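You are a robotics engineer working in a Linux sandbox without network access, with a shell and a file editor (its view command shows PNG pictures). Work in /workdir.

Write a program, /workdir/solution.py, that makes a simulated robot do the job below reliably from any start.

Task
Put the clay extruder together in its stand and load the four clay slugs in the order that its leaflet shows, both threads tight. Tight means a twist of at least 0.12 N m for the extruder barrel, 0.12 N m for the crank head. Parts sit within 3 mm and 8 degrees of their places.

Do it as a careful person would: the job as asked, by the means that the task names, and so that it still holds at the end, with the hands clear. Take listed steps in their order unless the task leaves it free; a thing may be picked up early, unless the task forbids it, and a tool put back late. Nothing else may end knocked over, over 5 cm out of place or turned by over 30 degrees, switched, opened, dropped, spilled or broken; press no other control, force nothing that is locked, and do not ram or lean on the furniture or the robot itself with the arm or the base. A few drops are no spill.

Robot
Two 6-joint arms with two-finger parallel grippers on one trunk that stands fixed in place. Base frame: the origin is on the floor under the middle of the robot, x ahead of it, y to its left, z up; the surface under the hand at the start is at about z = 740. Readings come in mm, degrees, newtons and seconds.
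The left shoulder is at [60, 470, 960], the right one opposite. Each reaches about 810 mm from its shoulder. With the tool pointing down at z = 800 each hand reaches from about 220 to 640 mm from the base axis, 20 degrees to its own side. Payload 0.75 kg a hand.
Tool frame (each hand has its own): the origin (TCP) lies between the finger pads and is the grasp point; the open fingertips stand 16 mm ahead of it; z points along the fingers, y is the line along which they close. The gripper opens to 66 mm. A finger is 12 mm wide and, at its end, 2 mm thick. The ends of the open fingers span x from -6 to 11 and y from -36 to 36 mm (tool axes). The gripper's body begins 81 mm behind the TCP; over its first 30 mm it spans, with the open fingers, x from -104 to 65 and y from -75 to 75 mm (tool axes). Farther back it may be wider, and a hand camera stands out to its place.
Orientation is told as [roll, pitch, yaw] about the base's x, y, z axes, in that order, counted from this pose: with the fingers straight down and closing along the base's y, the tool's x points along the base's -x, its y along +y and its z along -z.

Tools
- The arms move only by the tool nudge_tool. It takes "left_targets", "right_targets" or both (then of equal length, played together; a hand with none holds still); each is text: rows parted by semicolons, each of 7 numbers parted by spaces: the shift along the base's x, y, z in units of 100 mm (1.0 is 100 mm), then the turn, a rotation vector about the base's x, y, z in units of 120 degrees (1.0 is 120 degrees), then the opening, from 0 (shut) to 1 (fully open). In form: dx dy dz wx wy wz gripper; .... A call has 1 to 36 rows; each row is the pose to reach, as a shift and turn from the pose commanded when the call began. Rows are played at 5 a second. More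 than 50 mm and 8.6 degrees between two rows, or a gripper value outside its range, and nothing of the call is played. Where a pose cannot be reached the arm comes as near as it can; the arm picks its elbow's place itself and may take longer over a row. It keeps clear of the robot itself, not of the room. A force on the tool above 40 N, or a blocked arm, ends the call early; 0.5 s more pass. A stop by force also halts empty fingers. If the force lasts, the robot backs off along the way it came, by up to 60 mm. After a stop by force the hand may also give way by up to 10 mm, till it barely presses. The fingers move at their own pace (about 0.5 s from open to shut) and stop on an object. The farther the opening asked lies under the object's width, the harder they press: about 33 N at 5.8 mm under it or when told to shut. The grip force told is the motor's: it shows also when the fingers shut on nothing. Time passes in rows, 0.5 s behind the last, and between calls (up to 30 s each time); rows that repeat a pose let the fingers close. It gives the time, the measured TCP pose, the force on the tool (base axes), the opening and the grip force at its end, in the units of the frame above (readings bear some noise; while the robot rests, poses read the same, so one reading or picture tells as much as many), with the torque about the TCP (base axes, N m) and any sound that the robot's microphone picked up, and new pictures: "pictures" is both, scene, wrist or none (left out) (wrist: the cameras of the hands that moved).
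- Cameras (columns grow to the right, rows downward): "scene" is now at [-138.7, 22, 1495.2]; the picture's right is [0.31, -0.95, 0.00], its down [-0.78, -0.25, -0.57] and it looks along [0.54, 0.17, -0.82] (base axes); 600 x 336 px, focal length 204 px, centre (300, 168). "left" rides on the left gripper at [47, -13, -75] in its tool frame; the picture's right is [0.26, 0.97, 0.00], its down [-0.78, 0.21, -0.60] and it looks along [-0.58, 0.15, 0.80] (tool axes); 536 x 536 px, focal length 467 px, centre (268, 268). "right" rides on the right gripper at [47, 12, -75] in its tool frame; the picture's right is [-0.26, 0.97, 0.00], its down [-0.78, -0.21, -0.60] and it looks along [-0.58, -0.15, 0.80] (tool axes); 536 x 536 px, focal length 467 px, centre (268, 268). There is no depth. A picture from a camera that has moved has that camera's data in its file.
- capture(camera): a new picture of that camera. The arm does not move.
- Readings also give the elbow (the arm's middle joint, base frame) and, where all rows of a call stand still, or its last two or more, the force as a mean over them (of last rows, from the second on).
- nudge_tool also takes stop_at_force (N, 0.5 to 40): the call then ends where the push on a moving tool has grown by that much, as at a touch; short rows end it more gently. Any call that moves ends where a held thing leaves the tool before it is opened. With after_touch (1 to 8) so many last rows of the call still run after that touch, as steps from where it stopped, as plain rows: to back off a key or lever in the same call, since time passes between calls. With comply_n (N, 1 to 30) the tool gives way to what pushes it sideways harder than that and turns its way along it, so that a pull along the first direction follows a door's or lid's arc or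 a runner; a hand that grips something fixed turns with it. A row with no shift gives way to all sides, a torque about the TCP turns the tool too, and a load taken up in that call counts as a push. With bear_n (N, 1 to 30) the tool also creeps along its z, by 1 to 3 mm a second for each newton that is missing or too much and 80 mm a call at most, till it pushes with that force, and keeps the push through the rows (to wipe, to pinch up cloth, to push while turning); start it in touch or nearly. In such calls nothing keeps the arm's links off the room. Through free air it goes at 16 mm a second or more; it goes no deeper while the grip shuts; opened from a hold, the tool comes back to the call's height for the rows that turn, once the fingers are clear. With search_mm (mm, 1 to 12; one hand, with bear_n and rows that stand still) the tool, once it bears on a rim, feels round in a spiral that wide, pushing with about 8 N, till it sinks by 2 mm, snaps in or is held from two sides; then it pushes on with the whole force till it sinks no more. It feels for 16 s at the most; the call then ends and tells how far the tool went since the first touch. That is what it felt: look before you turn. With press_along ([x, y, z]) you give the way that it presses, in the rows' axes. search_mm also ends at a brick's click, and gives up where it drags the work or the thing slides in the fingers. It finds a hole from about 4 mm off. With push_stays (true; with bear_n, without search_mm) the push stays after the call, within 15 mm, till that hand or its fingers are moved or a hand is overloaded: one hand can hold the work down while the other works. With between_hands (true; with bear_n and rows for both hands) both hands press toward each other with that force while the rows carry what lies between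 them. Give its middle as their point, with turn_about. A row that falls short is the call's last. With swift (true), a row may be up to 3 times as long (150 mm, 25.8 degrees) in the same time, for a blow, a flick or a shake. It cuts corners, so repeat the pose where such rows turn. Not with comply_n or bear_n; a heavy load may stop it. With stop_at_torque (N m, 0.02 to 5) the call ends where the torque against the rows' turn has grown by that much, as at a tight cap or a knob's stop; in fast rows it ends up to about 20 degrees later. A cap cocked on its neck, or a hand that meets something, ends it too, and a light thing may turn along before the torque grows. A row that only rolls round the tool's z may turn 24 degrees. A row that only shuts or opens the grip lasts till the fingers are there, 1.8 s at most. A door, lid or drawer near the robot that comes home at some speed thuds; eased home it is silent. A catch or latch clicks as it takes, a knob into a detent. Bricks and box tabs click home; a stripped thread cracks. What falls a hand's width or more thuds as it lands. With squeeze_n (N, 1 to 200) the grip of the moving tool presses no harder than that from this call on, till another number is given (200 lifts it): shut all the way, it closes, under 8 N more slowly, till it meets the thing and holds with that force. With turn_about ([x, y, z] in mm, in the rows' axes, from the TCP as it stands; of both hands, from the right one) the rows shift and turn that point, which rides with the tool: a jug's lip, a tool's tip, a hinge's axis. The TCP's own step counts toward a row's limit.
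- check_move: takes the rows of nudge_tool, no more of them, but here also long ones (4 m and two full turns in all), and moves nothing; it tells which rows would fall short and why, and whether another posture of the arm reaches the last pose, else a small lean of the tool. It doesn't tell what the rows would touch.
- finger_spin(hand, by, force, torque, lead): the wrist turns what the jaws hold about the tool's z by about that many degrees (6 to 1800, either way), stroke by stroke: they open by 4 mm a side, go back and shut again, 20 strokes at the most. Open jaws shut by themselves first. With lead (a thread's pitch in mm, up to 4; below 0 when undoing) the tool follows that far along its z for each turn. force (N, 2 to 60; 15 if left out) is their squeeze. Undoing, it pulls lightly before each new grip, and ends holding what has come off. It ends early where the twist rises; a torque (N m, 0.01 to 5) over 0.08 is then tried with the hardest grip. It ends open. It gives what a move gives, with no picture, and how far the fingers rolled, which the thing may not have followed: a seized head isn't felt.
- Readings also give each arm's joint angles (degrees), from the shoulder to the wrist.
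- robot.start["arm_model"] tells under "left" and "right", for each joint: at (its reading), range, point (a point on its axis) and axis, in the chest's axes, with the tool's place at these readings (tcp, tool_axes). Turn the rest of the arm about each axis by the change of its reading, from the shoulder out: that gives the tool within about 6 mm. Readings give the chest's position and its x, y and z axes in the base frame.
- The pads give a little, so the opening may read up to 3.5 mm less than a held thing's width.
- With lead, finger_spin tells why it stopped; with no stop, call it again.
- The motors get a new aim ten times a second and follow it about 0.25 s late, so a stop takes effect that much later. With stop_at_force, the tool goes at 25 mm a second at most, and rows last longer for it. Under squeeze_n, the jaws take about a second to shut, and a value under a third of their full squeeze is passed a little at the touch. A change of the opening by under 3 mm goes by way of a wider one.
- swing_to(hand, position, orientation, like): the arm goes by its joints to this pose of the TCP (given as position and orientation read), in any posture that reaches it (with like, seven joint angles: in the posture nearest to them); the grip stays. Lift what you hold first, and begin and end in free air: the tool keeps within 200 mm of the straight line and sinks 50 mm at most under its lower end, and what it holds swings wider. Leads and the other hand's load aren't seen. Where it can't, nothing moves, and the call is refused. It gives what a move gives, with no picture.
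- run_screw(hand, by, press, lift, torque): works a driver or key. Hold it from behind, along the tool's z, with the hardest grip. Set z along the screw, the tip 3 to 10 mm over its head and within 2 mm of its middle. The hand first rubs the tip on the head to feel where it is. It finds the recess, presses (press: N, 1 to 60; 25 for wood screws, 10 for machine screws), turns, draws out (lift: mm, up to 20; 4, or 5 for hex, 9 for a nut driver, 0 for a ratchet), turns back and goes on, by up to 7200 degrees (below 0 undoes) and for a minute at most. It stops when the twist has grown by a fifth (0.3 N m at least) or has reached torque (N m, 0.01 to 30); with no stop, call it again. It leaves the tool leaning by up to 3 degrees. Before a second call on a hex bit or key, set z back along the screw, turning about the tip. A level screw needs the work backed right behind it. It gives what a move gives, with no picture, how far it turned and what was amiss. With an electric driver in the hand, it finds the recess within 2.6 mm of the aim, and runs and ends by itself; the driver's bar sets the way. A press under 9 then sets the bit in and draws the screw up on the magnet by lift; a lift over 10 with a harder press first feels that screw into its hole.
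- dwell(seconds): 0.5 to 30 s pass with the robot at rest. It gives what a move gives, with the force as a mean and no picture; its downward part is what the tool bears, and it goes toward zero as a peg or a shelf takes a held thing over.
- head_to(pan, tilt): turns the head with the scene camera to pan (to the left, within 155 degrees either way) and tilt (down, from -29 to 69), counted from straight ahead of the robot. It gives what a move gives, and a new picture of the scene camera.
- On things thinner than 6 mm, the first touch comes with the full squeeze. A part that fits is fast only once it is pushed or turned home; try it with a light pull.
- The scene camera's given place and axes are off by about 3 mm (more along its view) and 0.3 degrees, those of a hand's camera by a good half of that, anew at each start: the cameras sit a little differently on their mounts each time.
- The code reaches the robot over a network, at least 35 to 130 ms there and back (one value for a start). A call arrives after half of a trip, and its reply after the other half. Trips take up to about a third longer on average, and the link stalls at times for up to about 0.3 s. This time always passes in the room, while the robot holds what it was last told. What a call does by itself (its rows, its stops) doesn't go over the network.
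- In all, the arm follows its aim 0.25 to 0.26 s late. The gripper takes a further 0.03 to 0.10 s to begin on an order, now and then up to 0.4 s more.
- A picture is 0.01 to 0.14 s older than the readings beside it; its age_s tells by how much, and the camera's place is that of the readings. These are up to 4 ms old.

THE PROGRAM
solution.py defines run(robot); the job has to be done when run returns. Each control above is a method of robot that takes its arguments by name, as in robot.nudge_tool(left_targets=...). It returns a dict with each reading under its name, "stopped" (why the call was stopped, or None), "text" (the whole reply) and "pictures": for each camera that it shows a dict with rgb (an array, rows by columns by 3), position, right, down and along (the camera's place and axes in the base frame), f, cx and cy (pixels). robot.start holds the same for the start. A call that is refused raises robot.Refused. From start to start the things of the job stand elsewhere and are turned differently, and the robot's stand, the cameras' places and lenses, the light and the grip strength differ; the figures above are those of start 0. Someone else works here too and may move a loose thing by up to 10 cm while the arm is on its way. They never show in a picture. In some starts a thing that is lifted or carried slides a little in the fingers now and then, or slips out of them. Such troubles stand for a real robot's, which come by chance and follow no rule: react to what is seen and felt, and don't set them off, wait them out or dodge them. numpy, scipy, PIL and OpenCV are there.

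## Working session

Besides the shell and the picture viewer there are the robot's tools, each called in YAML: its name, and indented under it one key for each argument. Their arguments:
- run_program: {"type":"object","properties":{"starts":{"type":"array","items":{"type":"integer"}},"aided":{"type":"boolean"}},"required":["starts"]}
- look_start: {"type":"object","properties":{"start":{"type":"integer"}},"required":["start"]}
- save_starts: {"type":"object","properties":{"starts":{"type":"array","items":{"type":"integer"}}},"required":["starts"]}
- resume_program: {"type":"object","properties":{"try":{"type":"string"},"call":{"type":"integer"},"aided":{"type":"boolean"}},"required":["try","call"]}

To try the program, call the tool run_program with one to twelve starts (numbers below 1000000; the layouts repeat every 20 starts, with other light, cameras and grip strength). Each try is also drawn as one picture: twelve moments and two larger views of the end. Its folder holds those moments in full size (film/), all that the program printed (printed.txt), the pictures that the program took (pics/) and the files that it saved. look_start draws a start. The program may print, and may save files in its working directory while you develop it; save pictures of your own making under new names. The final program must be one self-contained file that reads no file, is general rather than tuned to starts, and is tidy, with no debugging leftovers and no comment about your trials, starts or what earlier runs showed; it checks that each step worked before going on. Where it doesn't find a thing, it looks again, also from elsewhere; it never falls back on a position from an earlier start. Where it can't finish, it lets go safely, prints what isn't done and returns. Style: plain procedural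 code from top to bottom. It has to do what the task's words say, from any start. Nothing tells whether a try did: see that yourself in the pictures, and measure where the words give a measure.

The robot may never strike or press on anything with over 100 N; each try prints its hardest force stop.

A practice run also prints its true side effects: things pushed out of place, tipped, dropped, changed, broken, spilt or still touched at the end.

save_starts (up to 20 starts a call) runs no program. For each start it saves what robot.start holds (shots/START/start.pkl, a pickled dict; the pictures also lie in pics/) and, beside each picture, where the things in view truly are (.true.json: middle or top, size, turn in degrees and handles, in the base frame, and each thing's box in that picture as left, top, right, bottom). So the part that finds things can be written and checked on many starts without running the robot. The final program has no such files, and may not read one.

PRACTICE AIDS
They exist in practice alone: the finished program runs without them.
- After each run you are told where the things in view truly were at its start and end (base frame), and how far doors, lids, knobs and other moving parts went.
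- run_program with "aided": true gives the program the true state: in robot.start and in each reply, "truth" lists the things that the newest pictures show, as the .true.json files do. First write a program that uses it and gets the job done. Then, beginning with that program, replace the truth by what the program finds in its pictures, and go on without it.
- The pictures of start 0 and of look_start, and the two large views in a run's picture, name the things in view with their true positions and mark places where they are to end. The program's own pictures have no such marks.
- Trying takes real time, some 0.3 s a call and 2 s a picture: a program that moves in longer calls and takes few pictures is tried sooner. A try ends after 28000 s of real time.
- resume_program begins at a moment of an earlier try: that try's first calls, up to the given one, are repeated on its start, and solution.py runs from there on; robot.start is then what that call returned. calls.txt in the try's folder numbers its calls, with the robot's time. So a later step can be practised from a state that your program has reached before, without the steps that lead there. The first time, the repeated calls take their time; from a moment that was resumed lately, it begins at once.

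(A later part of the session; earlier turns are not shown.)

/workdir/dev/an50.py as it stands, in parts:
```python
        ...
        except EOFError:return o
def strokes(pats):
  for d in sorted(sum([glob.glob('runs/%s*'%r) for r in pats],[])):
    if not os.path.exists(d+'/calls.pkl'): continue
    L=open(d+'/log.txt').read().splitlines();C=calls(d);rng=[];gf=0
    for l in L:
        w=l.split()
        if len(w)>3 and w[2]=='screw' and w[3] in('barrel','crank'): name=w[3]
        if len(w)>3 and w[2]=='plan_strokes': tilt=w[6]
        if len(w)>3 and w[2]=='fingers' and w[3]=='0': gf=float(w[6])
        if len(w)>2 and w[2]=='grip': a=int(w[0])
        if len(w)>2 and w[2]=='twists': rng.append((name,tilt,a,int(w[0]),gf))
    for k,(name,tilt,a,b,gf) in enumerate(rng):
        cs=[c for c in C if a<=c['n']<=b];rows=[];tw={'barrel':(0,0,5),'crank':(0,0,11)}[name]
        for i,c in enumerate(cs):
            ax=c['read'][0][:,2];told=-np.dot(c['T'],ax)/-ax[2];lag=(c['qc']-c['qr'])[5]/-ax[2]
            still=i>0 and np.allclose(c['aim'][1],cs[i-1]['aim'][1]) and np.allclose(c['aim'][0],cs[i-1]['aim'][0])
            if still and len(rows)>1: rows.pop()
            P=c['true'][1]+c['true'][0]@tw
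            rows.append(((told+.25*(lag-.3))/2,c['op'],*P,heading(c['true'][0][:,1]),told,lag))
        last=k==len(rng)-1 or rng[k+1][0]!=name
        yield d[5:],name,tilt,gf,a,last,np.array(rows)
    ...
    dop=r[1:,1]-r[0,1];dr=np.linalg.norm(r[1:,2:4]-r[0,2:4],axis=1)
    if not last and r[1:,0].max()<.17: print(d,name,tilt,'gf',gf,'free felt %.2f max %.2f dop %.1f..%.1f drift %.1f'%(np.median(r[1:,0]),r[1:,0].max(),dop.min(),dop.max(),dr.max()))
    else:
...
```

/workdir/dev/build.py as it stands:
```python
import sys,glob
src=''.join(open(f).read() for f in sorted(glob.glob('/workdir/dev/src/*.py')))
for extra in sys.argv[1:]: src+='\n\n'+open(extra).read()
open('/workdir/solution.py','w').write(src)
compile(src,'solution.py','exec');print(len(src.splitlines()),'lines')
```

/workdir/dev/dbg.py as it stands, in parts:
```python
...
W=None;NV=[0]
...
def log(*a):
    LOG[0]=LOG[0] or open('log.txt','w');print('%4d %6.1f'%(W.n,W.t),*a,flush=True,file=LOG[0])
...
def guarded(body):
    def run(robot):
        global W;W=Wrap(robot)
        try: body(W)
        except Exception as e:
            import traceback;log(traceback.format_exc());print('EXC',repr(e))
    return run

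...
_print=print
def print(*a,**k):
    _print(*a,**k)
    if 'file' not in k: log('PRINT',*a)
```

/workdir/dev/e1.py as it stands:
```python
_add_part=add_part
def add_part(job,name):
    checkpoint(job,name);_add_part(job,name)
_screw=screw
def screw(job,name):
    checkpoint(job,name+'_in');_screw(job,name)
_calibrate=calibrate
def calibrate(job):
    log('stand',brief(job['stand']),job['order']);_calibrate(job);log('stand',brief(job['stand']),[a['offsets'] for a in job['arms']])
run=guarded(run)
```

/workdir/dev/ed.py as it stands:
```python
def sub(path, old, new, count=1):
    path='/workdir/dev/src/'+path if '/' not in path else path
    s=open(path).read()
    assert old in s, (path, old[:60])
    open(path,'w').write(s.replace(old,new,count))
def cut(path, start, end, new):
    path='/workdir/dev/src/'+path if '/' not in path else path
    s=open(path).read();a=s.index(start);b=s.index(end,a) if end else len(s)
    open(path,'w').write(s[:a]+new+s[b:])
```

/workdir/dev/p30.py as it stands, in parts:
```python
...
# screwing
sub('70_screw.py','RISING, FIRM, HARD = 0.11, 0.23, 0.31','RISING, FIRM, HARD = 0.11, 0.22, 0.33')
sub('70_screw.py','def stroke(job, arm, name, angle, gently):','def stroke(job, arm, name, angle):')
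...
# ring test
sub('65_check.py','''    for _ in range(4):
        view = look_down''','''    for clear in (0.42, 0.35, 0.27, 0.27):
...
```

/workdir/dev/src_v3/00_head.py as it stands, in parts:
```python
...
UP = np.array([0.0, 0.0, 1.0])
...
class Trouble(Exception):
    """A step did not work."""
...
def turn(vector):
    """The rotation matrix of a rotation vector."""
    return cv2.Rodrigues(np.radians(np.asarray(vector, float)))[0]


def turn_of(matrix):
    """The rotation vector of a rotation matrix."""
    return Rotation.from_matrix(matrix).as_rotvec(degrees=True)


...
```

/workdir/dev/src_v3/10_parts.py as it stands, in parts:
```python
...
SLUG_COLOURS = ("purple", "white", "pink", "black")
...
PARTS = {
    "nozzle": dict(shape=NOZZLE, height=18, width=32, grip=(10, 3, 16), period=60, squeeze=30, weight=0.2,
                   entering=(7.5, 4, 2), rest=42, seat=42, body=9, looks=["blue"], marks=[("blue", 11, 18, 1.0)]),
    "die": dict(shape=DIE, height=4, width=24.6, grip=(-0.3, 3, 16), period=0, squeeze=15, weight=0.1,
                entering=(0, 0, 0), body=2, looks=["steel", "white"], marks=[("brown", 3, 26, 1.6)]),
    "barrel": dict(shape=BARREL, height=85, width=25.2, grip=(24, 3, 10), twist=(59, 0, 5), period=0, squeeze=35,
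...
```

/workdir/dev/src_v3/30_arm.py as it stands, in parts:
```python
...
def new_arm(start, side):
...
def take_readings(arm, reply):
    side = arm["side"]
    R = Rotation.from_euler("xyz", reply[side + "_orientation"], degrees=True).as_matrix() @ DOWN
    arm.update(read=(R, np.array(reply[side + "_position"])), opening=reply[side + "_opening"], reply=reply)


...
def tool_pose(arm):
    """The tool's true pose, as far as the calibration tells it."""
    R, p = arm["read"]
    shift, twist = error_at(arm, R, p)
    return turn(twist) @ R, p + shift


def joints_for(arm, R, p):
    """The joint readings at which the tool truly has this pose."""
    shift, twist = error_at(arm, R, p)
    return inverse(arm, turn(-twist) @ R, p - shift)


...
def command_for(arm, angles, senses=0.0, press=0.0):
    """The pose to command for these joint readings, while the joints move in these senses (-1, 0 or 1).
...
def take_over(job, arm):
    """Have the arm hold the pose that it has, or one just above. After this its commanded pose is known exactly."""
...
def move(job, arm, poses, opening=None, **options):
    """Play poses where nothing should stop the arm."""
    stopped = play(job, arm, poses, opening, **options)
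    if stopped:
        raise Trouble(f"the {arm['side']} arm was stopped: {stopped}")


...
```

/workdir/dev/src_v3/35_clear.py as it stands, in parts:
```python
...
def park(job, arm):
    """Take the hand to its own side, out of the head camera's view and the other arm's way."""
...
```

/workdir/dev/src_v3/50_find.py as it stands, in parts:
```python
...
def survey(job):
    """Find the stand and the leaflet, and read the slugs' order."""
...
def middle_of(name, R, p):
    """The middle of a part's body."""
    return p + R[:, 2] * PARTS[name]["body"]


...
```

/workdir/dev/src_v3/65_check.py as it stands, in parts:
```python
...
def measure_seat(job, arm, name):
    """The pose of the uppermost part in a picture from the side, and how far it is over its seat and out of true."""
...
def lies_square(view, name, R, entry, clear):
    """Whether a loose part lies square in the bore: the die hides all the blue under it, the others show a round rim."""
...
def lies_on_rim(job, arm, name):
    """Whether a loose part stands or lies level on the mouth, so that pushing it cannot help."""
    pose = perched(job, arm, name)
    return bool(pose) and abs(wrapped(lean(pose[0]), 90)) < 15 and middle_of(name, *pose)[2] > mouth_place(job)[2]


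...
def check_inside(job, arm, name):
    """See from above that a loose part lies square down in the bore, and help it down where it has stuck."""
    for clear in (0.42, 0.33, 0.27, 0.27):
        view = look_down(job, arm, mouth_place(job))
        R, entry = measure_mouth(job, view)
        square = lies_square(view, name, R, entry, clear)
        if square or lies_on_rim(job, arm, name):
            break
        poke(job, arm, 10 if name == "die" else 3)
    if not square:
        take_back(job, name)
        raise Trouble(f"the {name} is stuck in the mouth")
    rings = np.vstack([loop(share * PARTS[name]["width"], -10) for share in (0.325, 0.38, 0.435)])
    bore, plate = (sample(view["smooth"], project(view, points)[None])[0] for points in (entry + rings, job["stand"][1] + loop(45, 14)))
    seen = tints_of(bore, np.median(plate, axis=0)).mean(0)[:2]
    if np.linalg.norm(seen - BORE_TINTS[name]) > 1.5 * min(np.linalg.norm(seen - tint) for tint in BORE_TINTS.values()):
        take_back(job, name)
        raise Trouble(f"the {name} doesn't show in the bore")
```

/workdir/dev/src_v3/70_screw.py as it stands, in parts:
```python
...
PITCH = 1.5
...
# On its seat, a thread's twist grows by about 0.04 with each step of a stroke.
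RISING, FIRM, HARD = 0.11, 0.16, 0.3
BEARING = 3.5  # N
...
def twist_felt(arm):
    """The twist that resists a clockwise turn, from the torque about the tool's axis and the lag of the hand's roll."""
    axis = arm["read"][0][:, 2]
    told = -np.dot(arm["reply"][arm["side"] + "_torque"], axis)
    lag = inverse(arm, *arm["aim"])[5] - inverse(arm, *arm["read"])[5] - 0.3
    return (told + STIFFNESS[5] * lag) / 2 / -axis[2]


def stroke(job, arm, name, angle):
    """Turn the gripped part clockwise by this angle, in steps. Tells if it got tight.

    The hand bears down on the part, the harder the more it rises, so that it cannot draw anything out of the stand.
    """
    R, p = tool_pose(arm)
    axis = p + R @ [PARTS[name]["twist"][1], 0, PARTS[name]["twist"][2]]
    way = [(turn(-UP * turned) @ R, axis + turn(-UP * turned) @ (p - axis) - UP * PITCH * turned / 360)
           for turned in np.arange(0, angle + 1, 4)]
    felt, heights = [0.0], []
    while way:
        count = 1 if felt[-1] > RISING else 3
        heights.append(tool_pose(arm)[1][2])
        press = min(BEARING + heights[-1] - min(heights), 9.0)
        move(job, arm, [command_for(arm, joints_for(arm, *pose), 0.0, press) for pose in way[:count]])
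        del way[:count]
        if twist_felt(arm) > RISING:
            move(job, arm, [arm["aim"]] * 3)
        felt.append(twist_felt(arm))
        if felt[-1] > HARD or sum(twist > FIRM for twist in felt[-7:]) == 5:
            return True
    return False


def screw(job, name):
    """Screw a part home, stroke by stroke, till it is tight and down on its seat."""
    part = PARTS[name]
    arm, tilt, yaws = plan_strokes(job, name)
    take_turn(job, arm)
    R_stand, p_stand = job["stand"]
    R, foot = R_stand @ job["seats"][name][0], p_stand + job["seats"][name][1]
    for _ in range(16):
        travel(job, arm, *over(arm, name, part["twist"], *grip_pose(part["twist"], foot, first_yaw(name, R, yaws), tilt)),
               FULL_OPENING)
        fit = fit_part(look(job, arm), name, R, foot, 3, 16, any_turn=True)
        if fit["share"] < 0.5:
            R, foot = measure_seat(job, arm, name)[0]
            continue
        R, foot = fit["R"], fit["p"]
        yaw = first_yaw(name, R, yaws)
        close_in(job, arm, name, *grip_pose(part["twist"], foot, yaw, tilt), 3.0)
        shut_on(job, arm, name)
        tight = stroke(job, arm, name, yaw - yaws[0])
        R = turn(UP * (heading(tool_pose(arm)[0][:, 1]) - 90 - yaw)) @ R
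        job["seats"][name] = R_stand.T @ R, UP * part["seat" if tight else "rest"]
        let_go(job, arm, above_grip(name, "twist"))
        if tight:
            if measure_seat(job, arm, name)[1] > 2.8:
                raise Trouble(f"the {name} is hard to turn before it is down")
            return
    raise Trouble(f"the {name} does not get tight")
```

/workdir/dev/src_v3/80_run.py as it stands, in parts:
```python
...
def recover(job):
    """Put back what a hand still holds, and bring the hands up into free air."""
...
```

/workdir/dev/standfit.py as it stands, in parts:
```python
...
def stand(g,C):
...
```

```bash
cd /workdir/dev; cat > p48.py <<'E'
from ed import *
cut('70_screw.py','def stroke(','def screw(','''def is_tight(felt, openings):
    """Whether the last steps' twists show a tight thread. One that pries the fingers apart is all the grip can give."""
    pried = openings[-1] - min(openings[-4:]) > 0.25 and max(felt[-3:]) > FIRM and sum(twist > RISING for twist in felt[-4:]) > 2
    return pried or felt[-1] > HARD or sum(twist > FIRM for twist in felt[-9:]) > 4


def is_slipping(felt, openings):
    """Whether the grip has given way. Turned on from here, the part would roll out from between the pads."""
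    return max(felt[-3:]) > FIRM and (felt[-1] < max(felt[-3:]) - 0.1 or openings[-1] < max(openings[-3:]) - 0.4)


def stroke(job, arm, name, angle, felt):
    """Turn the gripped part clockwise by up to this angle, in steps whose twists are added to `felt`. Tells if it got tight.

    The hand bears down on the part, the harder the more it rises, so that it cannot draw anything out of the stand.
    """
    R, p = tool_pose(arm)
    axis = p + R @ [PARTS[name]["twist"][1], 0, PARTS[name]["twist"][2]]
    way = [(turn(-UP * turned) @ R, axis + turn(-UP * turned) @ (p - axis) - UP * PITCH * turned / 360)
           for turned in np.arange(4, angle + 1, 4)]
    openings, heights = [arm["opening"]], []
    while way:
        count = 1 if max(felt[-2:]) > RISING else 3
        heights.append(tool_pose(arm)[1][2])
        press = min(BEARING + heights[-1] - min(heights), 9.0)
        move(job, arm, [command_for(arm, joints_for(arm, *pose), 0.0, press) for pose in way[:count]])
        del way[:count]
        if twist_felt(arm) > RISING:
            move(job, arm, [arm["aim"]] * 3)
        felt.append(twist_felt(arm))
        openings.append(arm["opening"])
        if is_tight(felt, openings):
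            return True
        if len(openings) > 3 and is_slipping(felt, openings):
            break
    return False


''')
sub('70_screw.py','''    for _ in range(16):
        travel''','''    felt = [0.0]
    for _ in range(18):
        travel''')
sub('70_screw.py','stroke(job, arm, name, yaw - yaws[0])','stroke(job, arm, name, yaw - yaws[0], felt)')
sub('65_check.py','''        if square or lies_on_rim(job, arm, name):
            break
''','''        if square or not lies_square(view, name, R, entry, 0.27) and lies_on_rim(job, arm, name):
            break
''')
E
python3 p48.py; cd ..; cat > dev/an51.py <<'E'
import sys;sys.path.insert(0,'dev')
from an50 import *
s=open('dev/src/70_screw.py').read();exec(s[s.index('RISING, FIRM'):s.index('BEARING')]);exec(s[s.index('def is_tight'):s.index('def stroke')])
felt=[0.];key=None;done=False
for d,name,tilt,gf,a,last,r in strokes(sys.argv[1:]):
    if (d,name)!=key: felt=[0.];key=(d,name);done=False
    if done or len(r)<2: continue
    op=[r[0,1]]
    for i,x in enumerate(r[1:]):
        felt.append(x[0]);op.append(x[1])
        ev='TIGHT' if is_tight(felt,op) else 'slip' if len(op)>3 and is_slipping(felt,op) else None
        if ev:
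            print(d,name,'gf %.0f'%gf,ev,'last' if last else 'NOTLAST','left',len(r)-2-i,'base %.0f'%(100*np.median(felt)),' '.join('%.0f'%(100*f) for f in felt[-7:]),'dop %.1f'%(op[-1]-min(op[-4:])))
            if ev=='TIGHT': done=True;break
E
python3 dev/an51.py 026 027 028 037 | awk '$5=="slip" || $6=="NOTLAST" || $8>0'
```

```text
026_start144 barrel gf 33 TIGHT last left 7 base 4 9 10 8 22 25 27 32 dop 0.2
026_start144 crank gf 33 slip last left 1 base 5 10 5 10 18 29 24 15 dop 0.0
026_start149 barrel gf 21 TIGHT last left 6 base 1 -1 -1 2 9 22 30 31 dop 0.6
026_start150 barrel gf 21 TIGHT last left 10 base 5 11 12 21 21 24 24 18 dop 0.3
026_start152 barrel gf 25 slip last left 2 base 6 7 9 12 15 10 10 26 dop 0.0
026_start152 crank gf 24 slip last left 2 base 4 1 7 15 17 25 22 29 dop 0.0
026_start152 crank gf 24 TIGHT last left 1 base 4 7 15 17 25 22 29 26 dop 0.4
027_start149 crank gf 21 TIGHT last left 4 base -2 -4 4 17 10 18 18 24 dop 0.7
027_start150 barrel gf 21 TIGHT NOTLAST left 1 base 6 8 9 20 15 23 21 24 dop 0.3
028_start160 crank gf 33 TIGHT last left 1 base 7 14 11 22 23 22 28 29 dop 0.0
028_start161 barrel gf 32 slip last left 2 base 5 6 8 21 19 22 12 -3 dop 0.0
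028_start161 barrel gf 32 slip last left 1 base 5 8 21 19 22 12 -3 23 dop 0.0
028_start162 crank gf 33 slip last left 1 base 1 -2 4 13 13 17 19 29 dop 0.0
028_start168 barrel gf 26 slip last left 3 base 4 4 7 13 15 7 15 20 dop 0.0
028_start171 barrel gf 22 TIGHT last left 1 base 5 1 5 19 17 20 18 16 dop 0.4
```

```bash
cd /workdir; cat > dev/x_drop3.py <<'E'
RNG=np.random.default_rng(5);ARMED=[False];DROPPED={};DATA=[]
NAMES={'nozzle':'extruder nozzle','die':'die disc','barrel':'extruder barrel','piston':'brass piston','crank':'crank head',**{c:c+' clay slug' for c in SLUG_COLOURS}}
TRUTH={}
def note_truth():
    t=W.last.get('truth') or []
    t=t['things'] if isinstance(t,dict) else t
    for x in t: TRUTH[x['name']]=dict(x,n=W.n)
def truth_str(name):
    t=TRUTH.get(NAMES[name]);return t and 'n%d %s tilt %s'%(t['n'],t.get('centre'),t.get('tilt'))
_mv=move
def move(job,arm,poses,*a,**k):
    if ARMED[0] and arm['load']:
        ARMED[0]=False;name=arm['load']['name'];n=int(RNG.integers(1,max(len(poses)-6,2)));DROPPED[name]=W.n
        if n>30: _mv(job,arm,poses[:n-30]);poses=poses[n-30:];n=30
        Ra,pa=arm['aim']
        rows=[[*(q-pa)/100,*turn_of(S@Ra.T)/120,0.0 if i<n else 1.0] for i,(S,q) in enumerate(poses[:n+2])]
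        r=job['robot'].nudge_tool(**{arm['side']+'_targets':'; '.join(' '.join('%.6f'%v for v in row) for row in rows)})
        take_readings(arm,r);take_over(job,arm);log('DROP',name,'row',n,'of',len(poses),tool_pose(arm)[1])
        raise Trouble('dropped')
    _mv(job,arm,poses,*a,**k);note_truth()
_hover=hover
def hover(job,arm,yaw):
    name=arm['load']['name']
    ARMED[0]=name not in DROPPED and RNG.random()<CHANCE.get(name,0.7)
    DROPPED.setdefault(name,None)
    return _hover(job,arm,yaw)
CHANCE=dict(nozzle=0.6,die=1.0,barrel=0.5)
def strip(v): return {k:x for k,x in v.items() if k!='smooth'}
def jobcopy(job): return pickle.loads(pickle.dumps({k:v for k,v in job.items() if k!='robot'}))
_sv=scene_view
def scene_view(job,*a,**k):
    v=_sv(job,*a,**k);note_truth();name=CUR[0]
    if DROPPED.get(name):
        log('TRUTH',name,truth_str(name));os.makedirs('drops',exist_ok=True)
        pickle.dump(dict(kind='scene',name=name,view=strip(v),job=jobcopy(job),truth=dict(TRUTH),n=W.n),open('drops/%04d.pkl'%W.n,'wb'))
    return v
_rec=recognise
def recognise(job,view,name):
    f=_rec(job,view,name)
    if DROPPED.get(name):
        t=TRUTH.get(NAMES[name]);log('RECOG',name,f and '%.2f %s'%(f['share'],middle_of(name,f['R'],f['p'])),'| in view' if t and t['n']==W.n else '| not in view')
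        if f or t and t['n']==W.n: pickle.dump(dict(kind='hand',name=name,view=strip(view),job=jobcopy(job),truth=dict(TRUTH),n=W.n,fit=f),open('drops/%04d.pkl'%W.n,'wb'))
    return f
CUR=[None]
class GiveUp(Exception): pass
_locate=locate
def locate(job,view,name):
    try: return _locate(job,view,name)
    except Trouble: raise GiveUp(name)
def body(robot):
    global RNG;RNG=np.random.default_rng(int(abs(robot.start['left_position'][0])*10)+SEED)
    job = dict(robot=robot, arms=[new_arm(robot.start, side) for side in ("left", "right")], working=None,
               stand=None, clutter=[], places={}, put_in=[], seats={}, fallen=set())
    for arm in job["arms"]: take_over(job, arm)
    survey(job);calibrate(job)
    for name in('nozzle','die','barrel',*job['order'],'piston','crank'):
        CUR[0]=name;n0=W.n
        try: add_part(job,name);ok='ok'
        except (Trouble,GiveUp) as e:
            ok='FAILED %r'%e;recover(job)
            if name not in job['put_in']: job['put_in'].append(name)
        if DROPPED.get(name) or ok!='ok': _print('RESULT',name,ok,'calls',W.n-n0,'' if ok=='ok' else truth_str(name))
        log('RESULT',name,ok)
        if ok!='ok' and name in('nozzle','barrel'): break
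    for arm in job['arms']: park(job,arm)
def screw(job,name):
    measure_seat(job,job['working'],name)
def print(*a,**k):
    if 'file' in k: return _print(*a,**k)
    log('PRINT',*a)
    if 'dropped' not in a[0]: _print(*a)
SEED=0
run=guarded(body)
E
python3 dev/build.py dev/dbg.py dev/e1.py dev/x_drop3.py
```

```text
1921 lines
```

run_program:
  starts: [237,238,204,211]
  aided: true

```text
start 237: the program ran to its end; ended at 1557 s after 626 calls; force stops 0; side effects: none; picture: runs/038_start237/film.png
truly, at the start (base frame, mm): extruder nozzle middle [284.0, -110.0, 749.0], turned 69.0 degrees; die disc middle [380.0, -232.0, 757.0], turned -109.0 degrees; purple clay slug middle [519.0, -51.0, 747.0], turned 174.0 degrees; white clay slug middle [478.0, 200.0, 747.0], turned -57.0 degrees; pink clay slug middle [334.0, 46.0, 747.0], turned -67.0 degrees; black clay slug middle [460.0, 117.0, 747.0], turned -64.0 degrees; brass piston middle [342.0, 146.0, 748.0], turned -1.0 degrees; extruder barrel middle [528.0, -93.0, 783.0], turned 1.0 degrees; crank head middle [415.0, 123.0, 779.0], turned -1.0 degrees; label middle [393.0, 323.0, 802.0], turned -90.0 degrees; label stand middle [395.0, 323.0, 771.0], turned -90.0 degrees; extruder stand middle [425.0, -15.0, 765.0], turned -90.0 degrees; die rest middle [380.0, -232.0, 747.0], turned -109.0 degrees; pink mailer right inner wall middle [343.0, 413.0, 741.0], turned to -0.0 degrees (shut 90.0, open 0.0); oval teal stone middle [365.0, -335.0, 745.0], turned -90.0 degrees; small daisy stone middle [330.0, -382.0, 745.0], turned -70.0 degrees
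truly, at the end (base frame, mm): extruder nozzle middle [425.0, -15.0, 791.0], turned 30.0 degrees; extruder barrel middle [425.0, -15.0, 838.0], turned 75.0 degrees; crank head middle [425.0, -15.0, 913.0], turned 37.0 degrees; label middle [393.0, 323.0, 802.0], turned -90.0 degrees; pink mailer right outer wall middle [343.0, 475.0, 741.0], turned to -0.0 degrees (shut 90.0, open 0.0); pink mailer right wall top middle [343.0, 444.0, 741.0], turned to -0.0 degrees (shut 90.0, open 0.0); brass necklace middle [394.0, -540.0, 753.0], turned -90.0 degrees; pink mailer right inner wall middle [343.0, 413.0, 741.0], turned to -0.0 degrees (shut 90.0, open 0.0); pink mailer right front ear middle [265.0, 484.0, 741.0], turned to -0.0 degrees (shut 90.0, open 0.0); small daisy stone middle [330.0, -382.0, 745.0], turned -70.0 degrees; setting pad middle [395.0, -540.0, 745.0], turned -90.0 degrees; pink mailer right back ear middle [421.0, 484.0, 741.0], turned to 0.0 degrees (shut 90.0, open 0.0); purple teardrop stone middle [398.0, -384.0, 745.0], turned -115.0 degrees; label stand middle [395.0, 323.0, 771.0], turned -90.0 degrees; pink mailer middle [343.0, 585.0, 741.0], turned -90.0 degrees; oval teal stone middle [365.0, -335.0, 745.0], turned -90.0 degrees
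truly, parts that move: pink mailer right inner wall turns from 90 (shut) to 0 (open) degrees: -0 at the start, -0 to -0 on the way, -0 at the end; pink mailer right outer wall turns from 90 (shut) to 0 (open) degrees: -0 at the start, -0 to -0 on the way, -0 at the end; pink mailer right front ear turns from 90 (shut) to 0 (open) degrees: -0 at the start, -0 to -0 on the way, -0 at the end; pink mailer right back ear turns from 90 (shut) to 0 (open) degrees: 0 at the start, 0 to 0 on the way, 0 at the end; pink mailer right wall top turns from 90 (shut) to 0 (open) degrees: -0 at the start, -0 to -0 on the way, -0 at the end; pink mailer right lid wing turns from 90 (shut) to 0 (open) degrees: 0 at the start, 0 to 0 on the way, 0 at the end; pink mailer front wall turns from 90 (shut) to 0 (open) degrees: 0 at the start, 0 to 0 on the way, 0 at the end; pink mailer back wall turns from 90 (shut) to 0 (open) degrees: -0 at the start, -0 to -0 on the way, -0 at the end
RESULT nozzle ok calls 59 
die: the die is stuck in the mouth
RESULT die FAILED GiveUp('die') calls 257 n336 [423.0, -16.0, 793.0] tilt 149
RESULT purple ok calls 47 
RESULT white ok calls 44 
RESULT pink ok calls 40 
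piston: the piston is no longer where it was
piston: the piston is no longer where it was
piston: the piston lies where no hand can grip it
piston: the piston lies where no hand can grip it
piston: the piston lies where no hand can grip it
RESULT piston FAILED Trouble('the piston could not be put in its place') calls 48 n581 [392.0, 57.0, 762.0] tilt 0
RESULT crank ok calls 44

start 238: the program ran to its end; ended at 1265 s after 528 calls; force stops 4, the hardest at 42 N; side effects: none; picture: runs/038_start238/film.png
truly, at the start (base frame, mm): extruder nozzle middle [549.0, -182.0, 749.0], turned -124.0 degrees; die disc middle [606.0, -36.0, 757.0], turned -101.0 degrees; purple clay slug middle [370.0, -64.0, 747.0], turned 85.0 degrees; white clay slug middle [408.0, 191.0, 747.0], turned 56.0 degrees; pink clay slug middle [322.0, 3.0, 747.0], turned 174.0 degrees; black clay slug middle [499.0, 194.0, 747.0], turned -72.0 degrees; brass piston middle [361.0, -126.0, 748.0], turned -28.0 degrees; extruder barrel middle [395.0, -235.0, 783.0], turned 67.0 degrees; crank head middle [555.0, 225.0, 779.0], turned 19.0 degrees; oval teal stone middle [415.0, -285.0, 745.0], turned -90.0 degrees; small daisy stone middle [380.0, -332.0, 745.0], turned -70.0 degrees; round yellow stone middle [480.0, -285.0, 745.0], turned -105.0 degrees; purple teardrop stone middle [448.0, -334.0, 745.0], turned -115.0 degrees; extruder stand middle [475.0, 35.0, 765.0], turned -90.0 degrees; square pink stone middle [515.0, -332.0, 745.0], turned -80.0 degrees; label middle [443.0, 373.0, 802.0], turned -90.0 degrees
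truly, at the end (base frame, mm): extruder nozzle middle [475.0, 35.0, 791.0], turned -150.0 degrees; black clay slug middle [416.0, 325.0, 749.0], turned -53.0 degrees; extruder barrel middle [475.0, 35.0, 838.0], turned -22.0 degrees; crank head middle [475.0, 35.0, 913.0], turned 44.0 degrees; label middle [447.0, 376.0, 802.0], turned -83.0 degrees; pink mailer right inner wall middle [393.0, 463.0, 741.0], turned to -0.0 degrees (shut 90.0, open 0.0); brass necklace middle [444.0, -490.0, 753.0], turned -90.0 degrees; pink mailer right wall top middle [393.0, 494.0, 741.0], turned to -0.0 degrees (shut 90.0, open 0.0); pink mailer right front ear middle [315.0, 534.0, 741.0], turned to -0.0 degrees (shut 90.0, open 0.0); pink mailer right outer wall middle [393.0, 525.0, 741.0], turned to -0.0 degrees (shut 90.0, open 0.0); setting pad middle [445.0, -490.0, 745.0], turned -90.0 degrees; label stand middle [446.0, 373.0, 771.0], turned -88.0 degrees; small daisy stone middle [380.0, -332.0, 745.0], turned -70.0 degrees; pink mailer right back ear middle [471.0, 534.0, 741.0], turned to 0.0 degrees (shut 90.0, open 0.0); pink mailer front wall middle [313.0, 635.0, 741.0], turned to 0.0 degrees (shut 90.0, open 0.0); purple teardrop stone middle [448.0, -334.0, 745.0], turned -115.0 degrees
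truly, parts that move: pink mailer right inner wall turns from 90 (shut) to 0 (open) degrees: -0 at the start, -0 to -0 on the way, -0 at the end; pink mailer right front ear turns from 90 (shut) to 0 (open) degrees: -0 at the start, -0 to -0 on the way, -0 at the end; pink mailer right outer wall turns from 90 (shut) to 0 (open) degrees: -0 at the start, -0 to -0 on the way, -0 at the end; pink mailer right back ear turns from 90 (shut) to 0 (open) degrees: 0 at the start, 0 to 0 on the way, 0 at the end; pink mailer front wall turns from 90 (shut) to 0 (open) degrees: 0 at the start, 0 to 0 on the way, 0 at the end; pink mailer right wall top turns from 90 (shut) to 0 (open) degrees: -0 at the start, -0 to -0 on the way, -0 at the end; pink mailer right lid wing turns from 90 (shut) to 0 (open) degrees: 0 at the start, 0 to 0 on the way, 0 at the end
RESULT nozzle ok calls 45 
RESULT die ok calls 49 
RESULT barrel ok calls 114 
RESULT purple ok calls 67 
RESULT white ok calls 40 
black: the black doesn't show in the bore
black: the left arm was stopped: stopped in row 3 (left hand): the force on the tool passed its limit at 42 N (the readings are from after the stop); the commanded pose is now the measured one
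black: the left arm was stopped: stopped in row 20 (left hand): the force on the tool passed its limit at 40 N (the readings are from after the stop); the commanded pose is now the measured one
black: the left arm was stopped: stopped in row 21 (left hand): the force on the tool passed its limit at 42 N (the readings are from after the stop); the commanded pose is now the measured one
black: the left arm was stopped: stopped in row 3 (left hand): the force on the tool passed its limit at 40 N (the readings are from after the stop); the commanded pose is now the measured one
RESULT black FAILED Trouble('the black could not be put in its place') calls 69 n437 [416.0, 325.0, 749.0] tilt 90
RESULT piston ok calls 47 
RESULT crank ok calls 43

start 204: the program ran to its end; ended at 1003 s after 445 calls; force stops 0; side effects: none; picture: runs/038_start204/film.png
truly, at the start (base frame, mm): extruder nozzle middle [289.0, -39.0, 749.0], turned -137.0 degrees; die disc middle [474.0, -81.0, 757.0], turned -87.0 degrees; black clay slug middle [353.0, 189.0, 747.0], turned 164.0 degrees; brass piston middle [403.0, -156.0, 748.0], turned -103.0 degrees; extruder barrel middle [298.0, 55.0, 783.0], turned -143.0 degrees; crank head middle [459.0, 239.0, 779.0], turned 157.0 degrees; label middle [393.0, 423.0, 802.0], turned -90.0 degrees; die rest middle [474.0, -81.0, 747.0], turned -87.0 degrees; oval teal stone middle [365.0, -235.0, 745.0], turned -90.0 degrees; round yellow stone middle [430.0, -235.0, 745.0], turned -105.0 degrees; label stand middle [395.0, 423.0, 771.0], turned -90.0 degrees; extruder stand middle [425.0, 85.0, 765.0], turned -90.0 degrees; small daisy stone middle [330.0, -282.0, 745.0], turned -70.0 degrees; purple teardrop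 stone middle [398.0, -284.0, 745.0], turned -115.0 degrees; square pink stone middle [465.0, -282.0, 745.0], turned -80.0 degrees; pink mailer right inner wall middle [343.0, 513.0, 741.0], turned to -0.0 degrees (shut 90.0, open 0.0)
truly, at the end (base frame, mm): extruder nozzle middle [425.0, 85.0, 791.0], turned -90.0 degrees; extruder barrel middle [425.0, 85.0, 838.0], turned -140.0 degrees; crank head middle [425.0, 85.0, 913.0], turned -137.0 degrees; label middle [393.0, 423.0, 802.0], turned -90.0 degrees; label stand middle [395.0, 423.0, 771.0], turned -90.0 degrees; brass necklace middle [394.0, -440.0, 753.0], turned -90.0 degrees; pink mailer right inner wall middle [343.0, 513.0, 741.0], turned to -0.0 degrees (shut 90.0, open 0.0); setting pad middle [395.0, -440.0, 745.0], turned -90.0 degrees; pink mailer right outer wall middle [343.0, 575.0, 741.0], turned to -0.0 degrees (shut 90.0, open 0.0); pink mailer right front ear middle [265.0, 584.0, 741.0], turned to -0.0 degrees (shut 90.0, open 0.0); pink mailer right back ear middle [421.0, 584.0, 741.0], turned to 0.0 degrees (shut 90.0, open 0.0); small daisy stone middle [330.0, -282.0, 745.0], turned -70.0 degrees; purple teardrop stone middle [398.0, -284.0, 745.0], turned -115.0 degrees; pink mailer right lid wing middle [503.0, 591.0, 741.0], turned to 0.0 degrees (shut 90.0, open 0.0); pink mailer middle [343.0, 685.0, 741.0], turned -90.0 degrees; pink mailer front wall middle [264.0, 685.0, 741.0], turned to 0.0 degrees (shut 90.0, open 0.0)
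truly, parts that move: pink mailer right inner wall turns from 90 (shut) to 0 (open) degrees: -0 at the start, -0 to -0 on the way, -0 at the end; pink mailer right outer wall turns from 90 (shut) to 0 (open) degrees: -0 at the start, -0 to -0 on the way, -0 at the end; pink mailer right front ear turns from 90 (shut) to 0 (open) degrees: -0 at the start, -0 to -0 on the way, -0 at the end; pink mailer right back ear turns from 90 (shut) to 0 (open) degrees: 0 at the start, 0 to 0 on the way, 0 at the end; pink mailer right lid wing turns from 90 (shut) to 0 (open) degrees: 0 at the start, 0 to 0 on the way, 0 at the end; pink mailer right wall top turns from 90 (shut) to 0 (open) degrees: -0 at the start, -0 to -0 on the way, -0 at the end; pink mailer front wall turns from 90 (shut) to 0 (open) degrees: 0 at the start, 0 to 0 on the way, 0 at the end
RESULT die ok calls 57 
purple: the purple doesn't show in the bore
purple: the purple is no longer where it was
RESULT purple ok calls 74 
RESULT white ok calls 39 
RESULT pink ok calls 50 
RESULT black ok calls 44 
RESULT crank ok calls 47

start 211: the program ran to its end; ended at 1591 s after 611 calls; force stops 0; side effects: none; picture: runs/038_start211/film.png
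truly, at the start (base frame, mm): extruder nozzle middle [492.0, -127.0, 749.0], turned -9.0 degrees; brass piston middle [490.0, -177.0, 748.0], turned -103.0 degrees; extruder barrel middle [417.0, 118.0, 783.0], turned -132.0 degrees; crank head middle [489.0, 43.0, 779.0], turned -140.0 degrees; die rest middle [311.0, -198.0, 747.0], turned -105.0 degrees; extruder stand middle [375.0, -65.0, 765.0], turned -90.0 degrees; label middle [343.0, 273.0, 802.0], turned -90.0 degrees; label stand middle [345.0, 273.0, 771.0], turned -90.0 degrees; extruder leaflet middle [666.0, -114.0, 873.0], turned -96.0 degrees; purple teardrop stone middle [348.0, -434.0, 745.0], turned -115.0 degrees; small daisy stone middle [280.0, -432.0, 745.0], turned -70.0 degrees; pink mailer right inner wall middle [293.0, 363.0, 741.0], turned to -0.0 degrees (shut 90.0, open 0.0); pink mailer right outer wall middle [293.0, 425.0, 741.0], turned to -0.0 degrees (shut 90.0, open 0.0); pink mailer right back ear middle [371.0, 434.0, 741.0], turned to 0.0 degrees (shut 90.0, open 0.0)
truly, at the end (base frame, mm): extruder barrel middle [375.0, -65.0, 838.0], turned -175.0 degrees; crank head middle [433.0, -5.0, 758.0], turned -149.0 degrees; purple teardrop stone middle [348.0, -434.0, 745.0], turned -115.0 degrees; pink mailer right back ear middle [371.0, 434.0, 741.0], turned to 0.0 degrees (shut 90.0, open 0.0); small daisy stone middle [280.0, -432.0, 745.0], turned -70.0 degrees; pink mailer right outer wall middle [293.0, 425.0, 741.0], turned to -0.0 degrees (shut 90.0, open 0.0); pink mailer back wall middle [373.0, 535.0, 741.0], turned to -0.0 degrees (shut 90.0, open 0.0); pink mailer middle [293.0, 535.0, 741.0], turned -90.0 degrees; square pink stone middle [415.0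, -432.0, 745.0], turned -80.0 degrees; round yellow stone middle [380.0, -385.0, 745.0], turned -105.0 degrees; brass necklace middle [344.0, -590.0, 753.0], turned -90.0 degrees; label middle [343.0, 273.0, 802.0], turned -90.0 degrees; setting pad middle [345.0, -590.0, 745.0], turned -90.0 degrees; pink mailer right inner wall middle [293.0, 363.0, 741.0], turned to -0.0 degrees (shut 90.0, open 0.0); pink mailer right lid wing middle [453.0, 441.0, 741.0], turned to 0.0 degrees (shut 90.0, open 0.0); pink mailer right front ear middle [215.0, 434.0, 741.0], turned to -0.0 degrees (shut 90.0, open 0.0)
truly, parts that move: pink mailer right inner wall turns from 90 (shut) to 0 (open) degrees: -0 at the start, -0 to -0 on the way, -0 at the end; pink mailer right outer wall turns from 90 (shut) to 0 (open) degrees: -0 at the start, -0 to -0 on the way, -0 at the end; pink mailer right back ear turns from 90 (shut) to 0 (open) degrees: 0 at the start, 0 to 0 on the way, 0 at the end; pink mailer back wall turns from 90 (shut) to 0 (open) degrees: -0 at the start, -0 to -0 on the way, -0 at the end; pink mailer right front ear turns from 90 (shut) to 0 (open) degrees: -0 at the start, -0 to -0 on the way, -0 at the end; pink mailer right lid wing turns from 90 (shut) to 0 (open) degrees: 0 at the start, 0 to 0 on the way, 0 at the end; pink mailer front wall turns from 90 (shut) to 0 (open) degrees: 0 at the start, 0 to 0 on the way, 0 at the end; pink mailer lid turns from 90 (shut) to 0 (open) degrees: -0 at the start, -0 to -0 on the way, -0 at the end
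RESULT die ok calls 46 
barrel: the barrel doesn't show in the stand
RESULT barrel ok calls 53 
purple: the purple doesn't show in the bore
RESULT purple ok calls 51 
RESULT pink ok calls 45 
RESULT black FAILED GiveUp('black') calls 107 n375 [198.0, -153.0, 747.0] tilt 180
piston: the piston is no longer where it was
piston: the piston doesn't show in the bore
RESULT piston FAILED GiveUp('piston') calls 83 n472 [405.0, -65.0, 799.0] tilt 0
crank: the crank is not in the fingers as it should be
crank: the crank doesn't show in the stand
RESULT crank FAILED GiveUp('crank') calls 131 n610 [433.0, -5.0, 758.0] tilt 89
```

```bash
cd /workdir; for r in runs/038_*; do echo == $r; grep -E "DROP|RESULT|TRUTH" $r/log.txt | awk '{printf "%s | ", substr($0,1,4) substr($0,12,100)} /RESULT/{print ""}' | grep -E "DROP" | cut -c1-330; done; cat dev/pics.py dev/zoom2.py
```

```text
== runs/038_start204
  80 DROP die row 4 of 18 [470.6 -46.4 861.8] |   85 TRUTH die n85 [478.0, -82.0, 757.0] tilt 0 |  122 RESULT die ok | 
 165 DROP purple row 22 of 29 [432.   77.8 932.9] |  172 TRUTH purple n172 [366.0, -113.0, 749.0] tilt 90 |  192 TRUTH purple n192 [305.0, -58.0, 747.0] tilt 0 |  202 TRUTH purple n202 [228.0, -28.0, 747.0] tilt 0 |  226 RESULT purple ok | 
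 239 DROP white row 6 of 26 [250.8 113.8 919.1] |  244 TRUTH white n244 [250.0, 111.0, 747.0] tilt 0 |  265 RESULT white ok | 
 278 DROP pink row 4 of 23 [541.2  44.7 884.7] |  283 TRUTH pink n283 [543.0, 39.0, 747.0] tilt 0 |  315 RESULT pink ok | 
 329 DROP black row 11 of 24 [374.  160.2 954.1] |  334 TRUTH black n334 [355.0, 187.0, 747.0] tilt 0 |  359 RESULT black ok | 
 414 DROP crank row 8 of 28 [456.  239.9 941.3] |  419 TRUTH crank n419 [461.0, 240.0, 779.0] tilt 0 |  444 RESULT crank ok | 
== runs/038_start211
  77 DROP die row 4 of 18 [ 328.3 -164.8  856.1] |   82 TRUTH die n82 [313.0, -197.0, 757.0] tilt 0 |  110 RESULT die ok | 
 124 DROP barrel row 13 of 23 [381.1 -44.5 880.8] |  135 TRUTH barrel n135 [400.0, -12.0, 797.0] tilt 0 |  163 RESULT barrel ok | 
 181 DROP purple row 16 of 23 [386.8 -57.7 933.2] |  188 TRUTH purple n188 [382.0, 73.0, 747.0] tilt 180 |  214 RESULT purple ok | 
 258 DROP pink row 11 of 25 [317.7  66.9 954.6] |  263 TRUTH pink n263 [320.0, 53.0, 747.0] tilt 180 |  289 RESULT pink ok | 
 302 DROP black row 23 of 39 [325.6 -60.6 955.2] |  307 TRUTH black n307 [198.0, -153.0, 747.0] tilt 180 |  396 RESULT black FAILED GiveUp('black') | 
 418 DROP piston row 16 of 24 [377.5 -57.9 951. ] |  425 TRUTH piston n425 [405.0, -65.0, 799.0] tilt 0 |  479 RESULT piston FAILED GiveUp('piston') | 
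 507 DROP crank row 17 of 25 [369.7 -69.3 950.3] |  518 TRUTH crank n518 [433.0, -5.0, 758.0] tilt 89 |  610 RESULT crank FAILED GiveUp('crank') | 
== runs/038_start237
  49 DROP nozzle row 4 of 19 [315.  -82.7 856. ] |   54 TRUTH nozzle n54 [285.0, -108.0, 749.0] tilt 0 |   86 RESULT nozzle ok | 
  99 DROP die row 10 of 21 [439.4 -45.9 863. ] |  104 TRUTH die n104 [436.0, -196.0, 742.0] tilt 180 |  222 TRUTH die n222 [423.0, -16.0, 793.0] tilt 149 |  343 RESULT die FAILED GiveUp('die') | 
 389 DROP purple row 3 of 22 [521.6 -45.9 868. ] |  394 TRUTH purple n394 [570.0, -4.0, 747.0] tilt 180 |  417 RESULT purple ok | 
 430 DROP white row 2 of 27 [476.7 206.5 843.6] |  435 TRUTH white n435 [521.0, 191.0, 747.0] tilt 180 |  461 RESULT white ok | 
 474 DROP pink row 1 of 23 [334.8  50.6 829.5] |  479 TRUTH pink n479 [334.0, 50.0, 747.0] tilt 0 |  501 RESULT pink ok | 
 546 DROP piston row 15 of 26 [410.7  23.5 957.9] |  551 TRUTH piston n551 [392.0, 57.0, 762.0] tilt 0 |  561 TRUTH piston n561 [392.0, 57.0, 762.0] tilt 0 |  571 TRUTH piston n571 [392.0, 57.0, 762.0] tilt 0 |  575 TRUTH piston n575 [392.0, 57.0, 762.0] tilt 0 |  579 TRUTH piston n579 [392.0, 57.0, 762.0] tilt 0 |  581 RESULT p
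 594 DROP crank row 9 of 24 [417.3 126.1 905.1] |  599 TRUTH crank n599 [402.0, 121.0, 779.0] tilt 0 |  625 RESULT crank ok | 
== runs/038_start238
  44 DROP nozzle row 7 of 21 [537.2 -80.2 853.9] |   49 TRUTH nozzle n49 [547.0, -138.0, 749.0] tilt 0 |   72 RESULT nozzle ok | 
  86 DROP die row 3 of 17 [592.1 -36.3 856.4] |   91 TRUTH die n91 [606.0, -36.0, 757.0] tilt 0 |  121 RESULT die ok | 
 134 DROP barrel row 10 of 25 [ 450.2 -105.8  884.1] |  139 TRUTH barrel n139 [375.0, -194.0, 754.0] tilt 89 |  202 TRUTH barrel n202 [498.0, -213.0, 783.0] tilt 0 |  235 RESULT barrel ok | 
 250 DROP purple row 9 of 24 [371.6 -65.4 963.2] |  255 TRUTH purple n255 [370.0, -66.0, 749.0] tilt 90 |  277 TRUTH purple n277 [435.0, -197.0, 747.0] tilt 180 |  302 RESULT purple ok | 
 315 DROP white row 5 of 26 [406.  192.4 898.3] |  320 TRUTH white n320 [391.0, 167.0, 747.0] tilt 180 |  342 RESULT white ok | 
 381 DROP black row 18 of 25 [479.2  32.8 941.2] |  388 TRUTH black n388 [415.0, 326.0, 749.0] tilt 90 |  403 TRUTH black n403 [415.0, 326.0, 749.0] tilt 90 |  412 TRUTH black n412 [415.0, 326.0, 749.0] tilt 90 |  421 TRUTH black n421 [415.0, 326.0, 749.0] tilt 90 |  437 RESULT black FAILED Trouble('the black could not be put in
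 457 DROP piston row 1 of 27 [ 361.1 -131.3  824.2] |  462 TRUTH piston n462 [353.0, -135.0, 748.0] tilt 0 |  484 RESULT piston ok | 
 497 DROP crank row 8 of 27 [554.2 228.6 941.4] |  502 TRUTH crank n502 [554.0, 225.0, 779.0] tilt 0 |  527 RESULT crank ok | 
# pics.py cols size RUN:call,call : raw pictures of calls
import sys,glob,cv2,pickle,numpy as np
cols=int(sys.argv[1]);S=int(sys.argv[2]);T=[]
for a in sys.argv[3:]:
  r,ns=a.split(':')
  for n in ns.split(','):
    fs=sorted(glob.glob('runs/%s*/views/%04d_*.pkl'%(r,int(n))))
    if not fs: print('no',n);continue
    v=pickle.load(open(fs[0],'rb'));im=v['rgb'][::-1,::-1,::-1];im=(255*(im/255.)**.75).astype(np.uint8)
    for c in cv2.findContours(np.ascontiguousarray(v['covered'][::-1,::-1]).astype(np.uint8),cv2.RETR_LIST,cv2.CHAIN_APPROX_SIMPLE)[0]: cv2.polylines(im,[c],True,(0,0,255),1)
    o=cv2.resize(im,(S,S),interpolation=cv2.INTER_AREA if S<536 else cv2.INTER_CUBIC);cv2.putText(o,r[4:]+' '+n,(3,14),0,.45,(0,255,255));T.append(o)
while len(T)%cols:T.append(T[0]*0)
cv2.imwrite('view/tmp.png',np.vstack([np.hstack(T[k:k+cols]) for k in range(0,len(T),cols)]))
# zoom2 cols z half size run:call ... : crops round the stand's axis from saved fit views
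import sys,glob,pickle,cv2,numpy as np
for f in sorted(glob.glob('dev/src/*.py'))[:3]: exec(open(f).read())
cols=int(sys.argv[1]);half=float(sys.argv[2]);S=int(sys.argv[3]);T=[]
for a in sys.argv[4:]:
  r,ns=a.split(':')
  for n in ns.split(','):
    f=sorted(glob.glob('runs/%s*/views/%04d_*.pkl'%(r,int(n))))[-1];v=pickle.load(open(f,'rb'))
    P=v['fit']['p'];c=project(v,P);h=half*v['f']/np.linalg.norm(P-v['p']);s=-S/(2*h)
    im=(255*(v['rgb'][...,::-1]/255.)**.6).astype(np.uint8)
    o=cv2.warpAffine(im,np.array([[s,0,S/2-c[0]*s],[0,s,S/2-c[1]*s]]),(S,S),flags=cv2.INTER_CUBIC);cv2.putText(o,r[4:]+' '+n,(3,14),0,.45,(0,255,255));T.append(o)
while len(T)%cols:T.append(T[0]*0)
cv2.imwrite('view/tmp.png',np.vstack([np.hstack(T[k:k+cols]) for k in range(0,len(T),cols)]))
```

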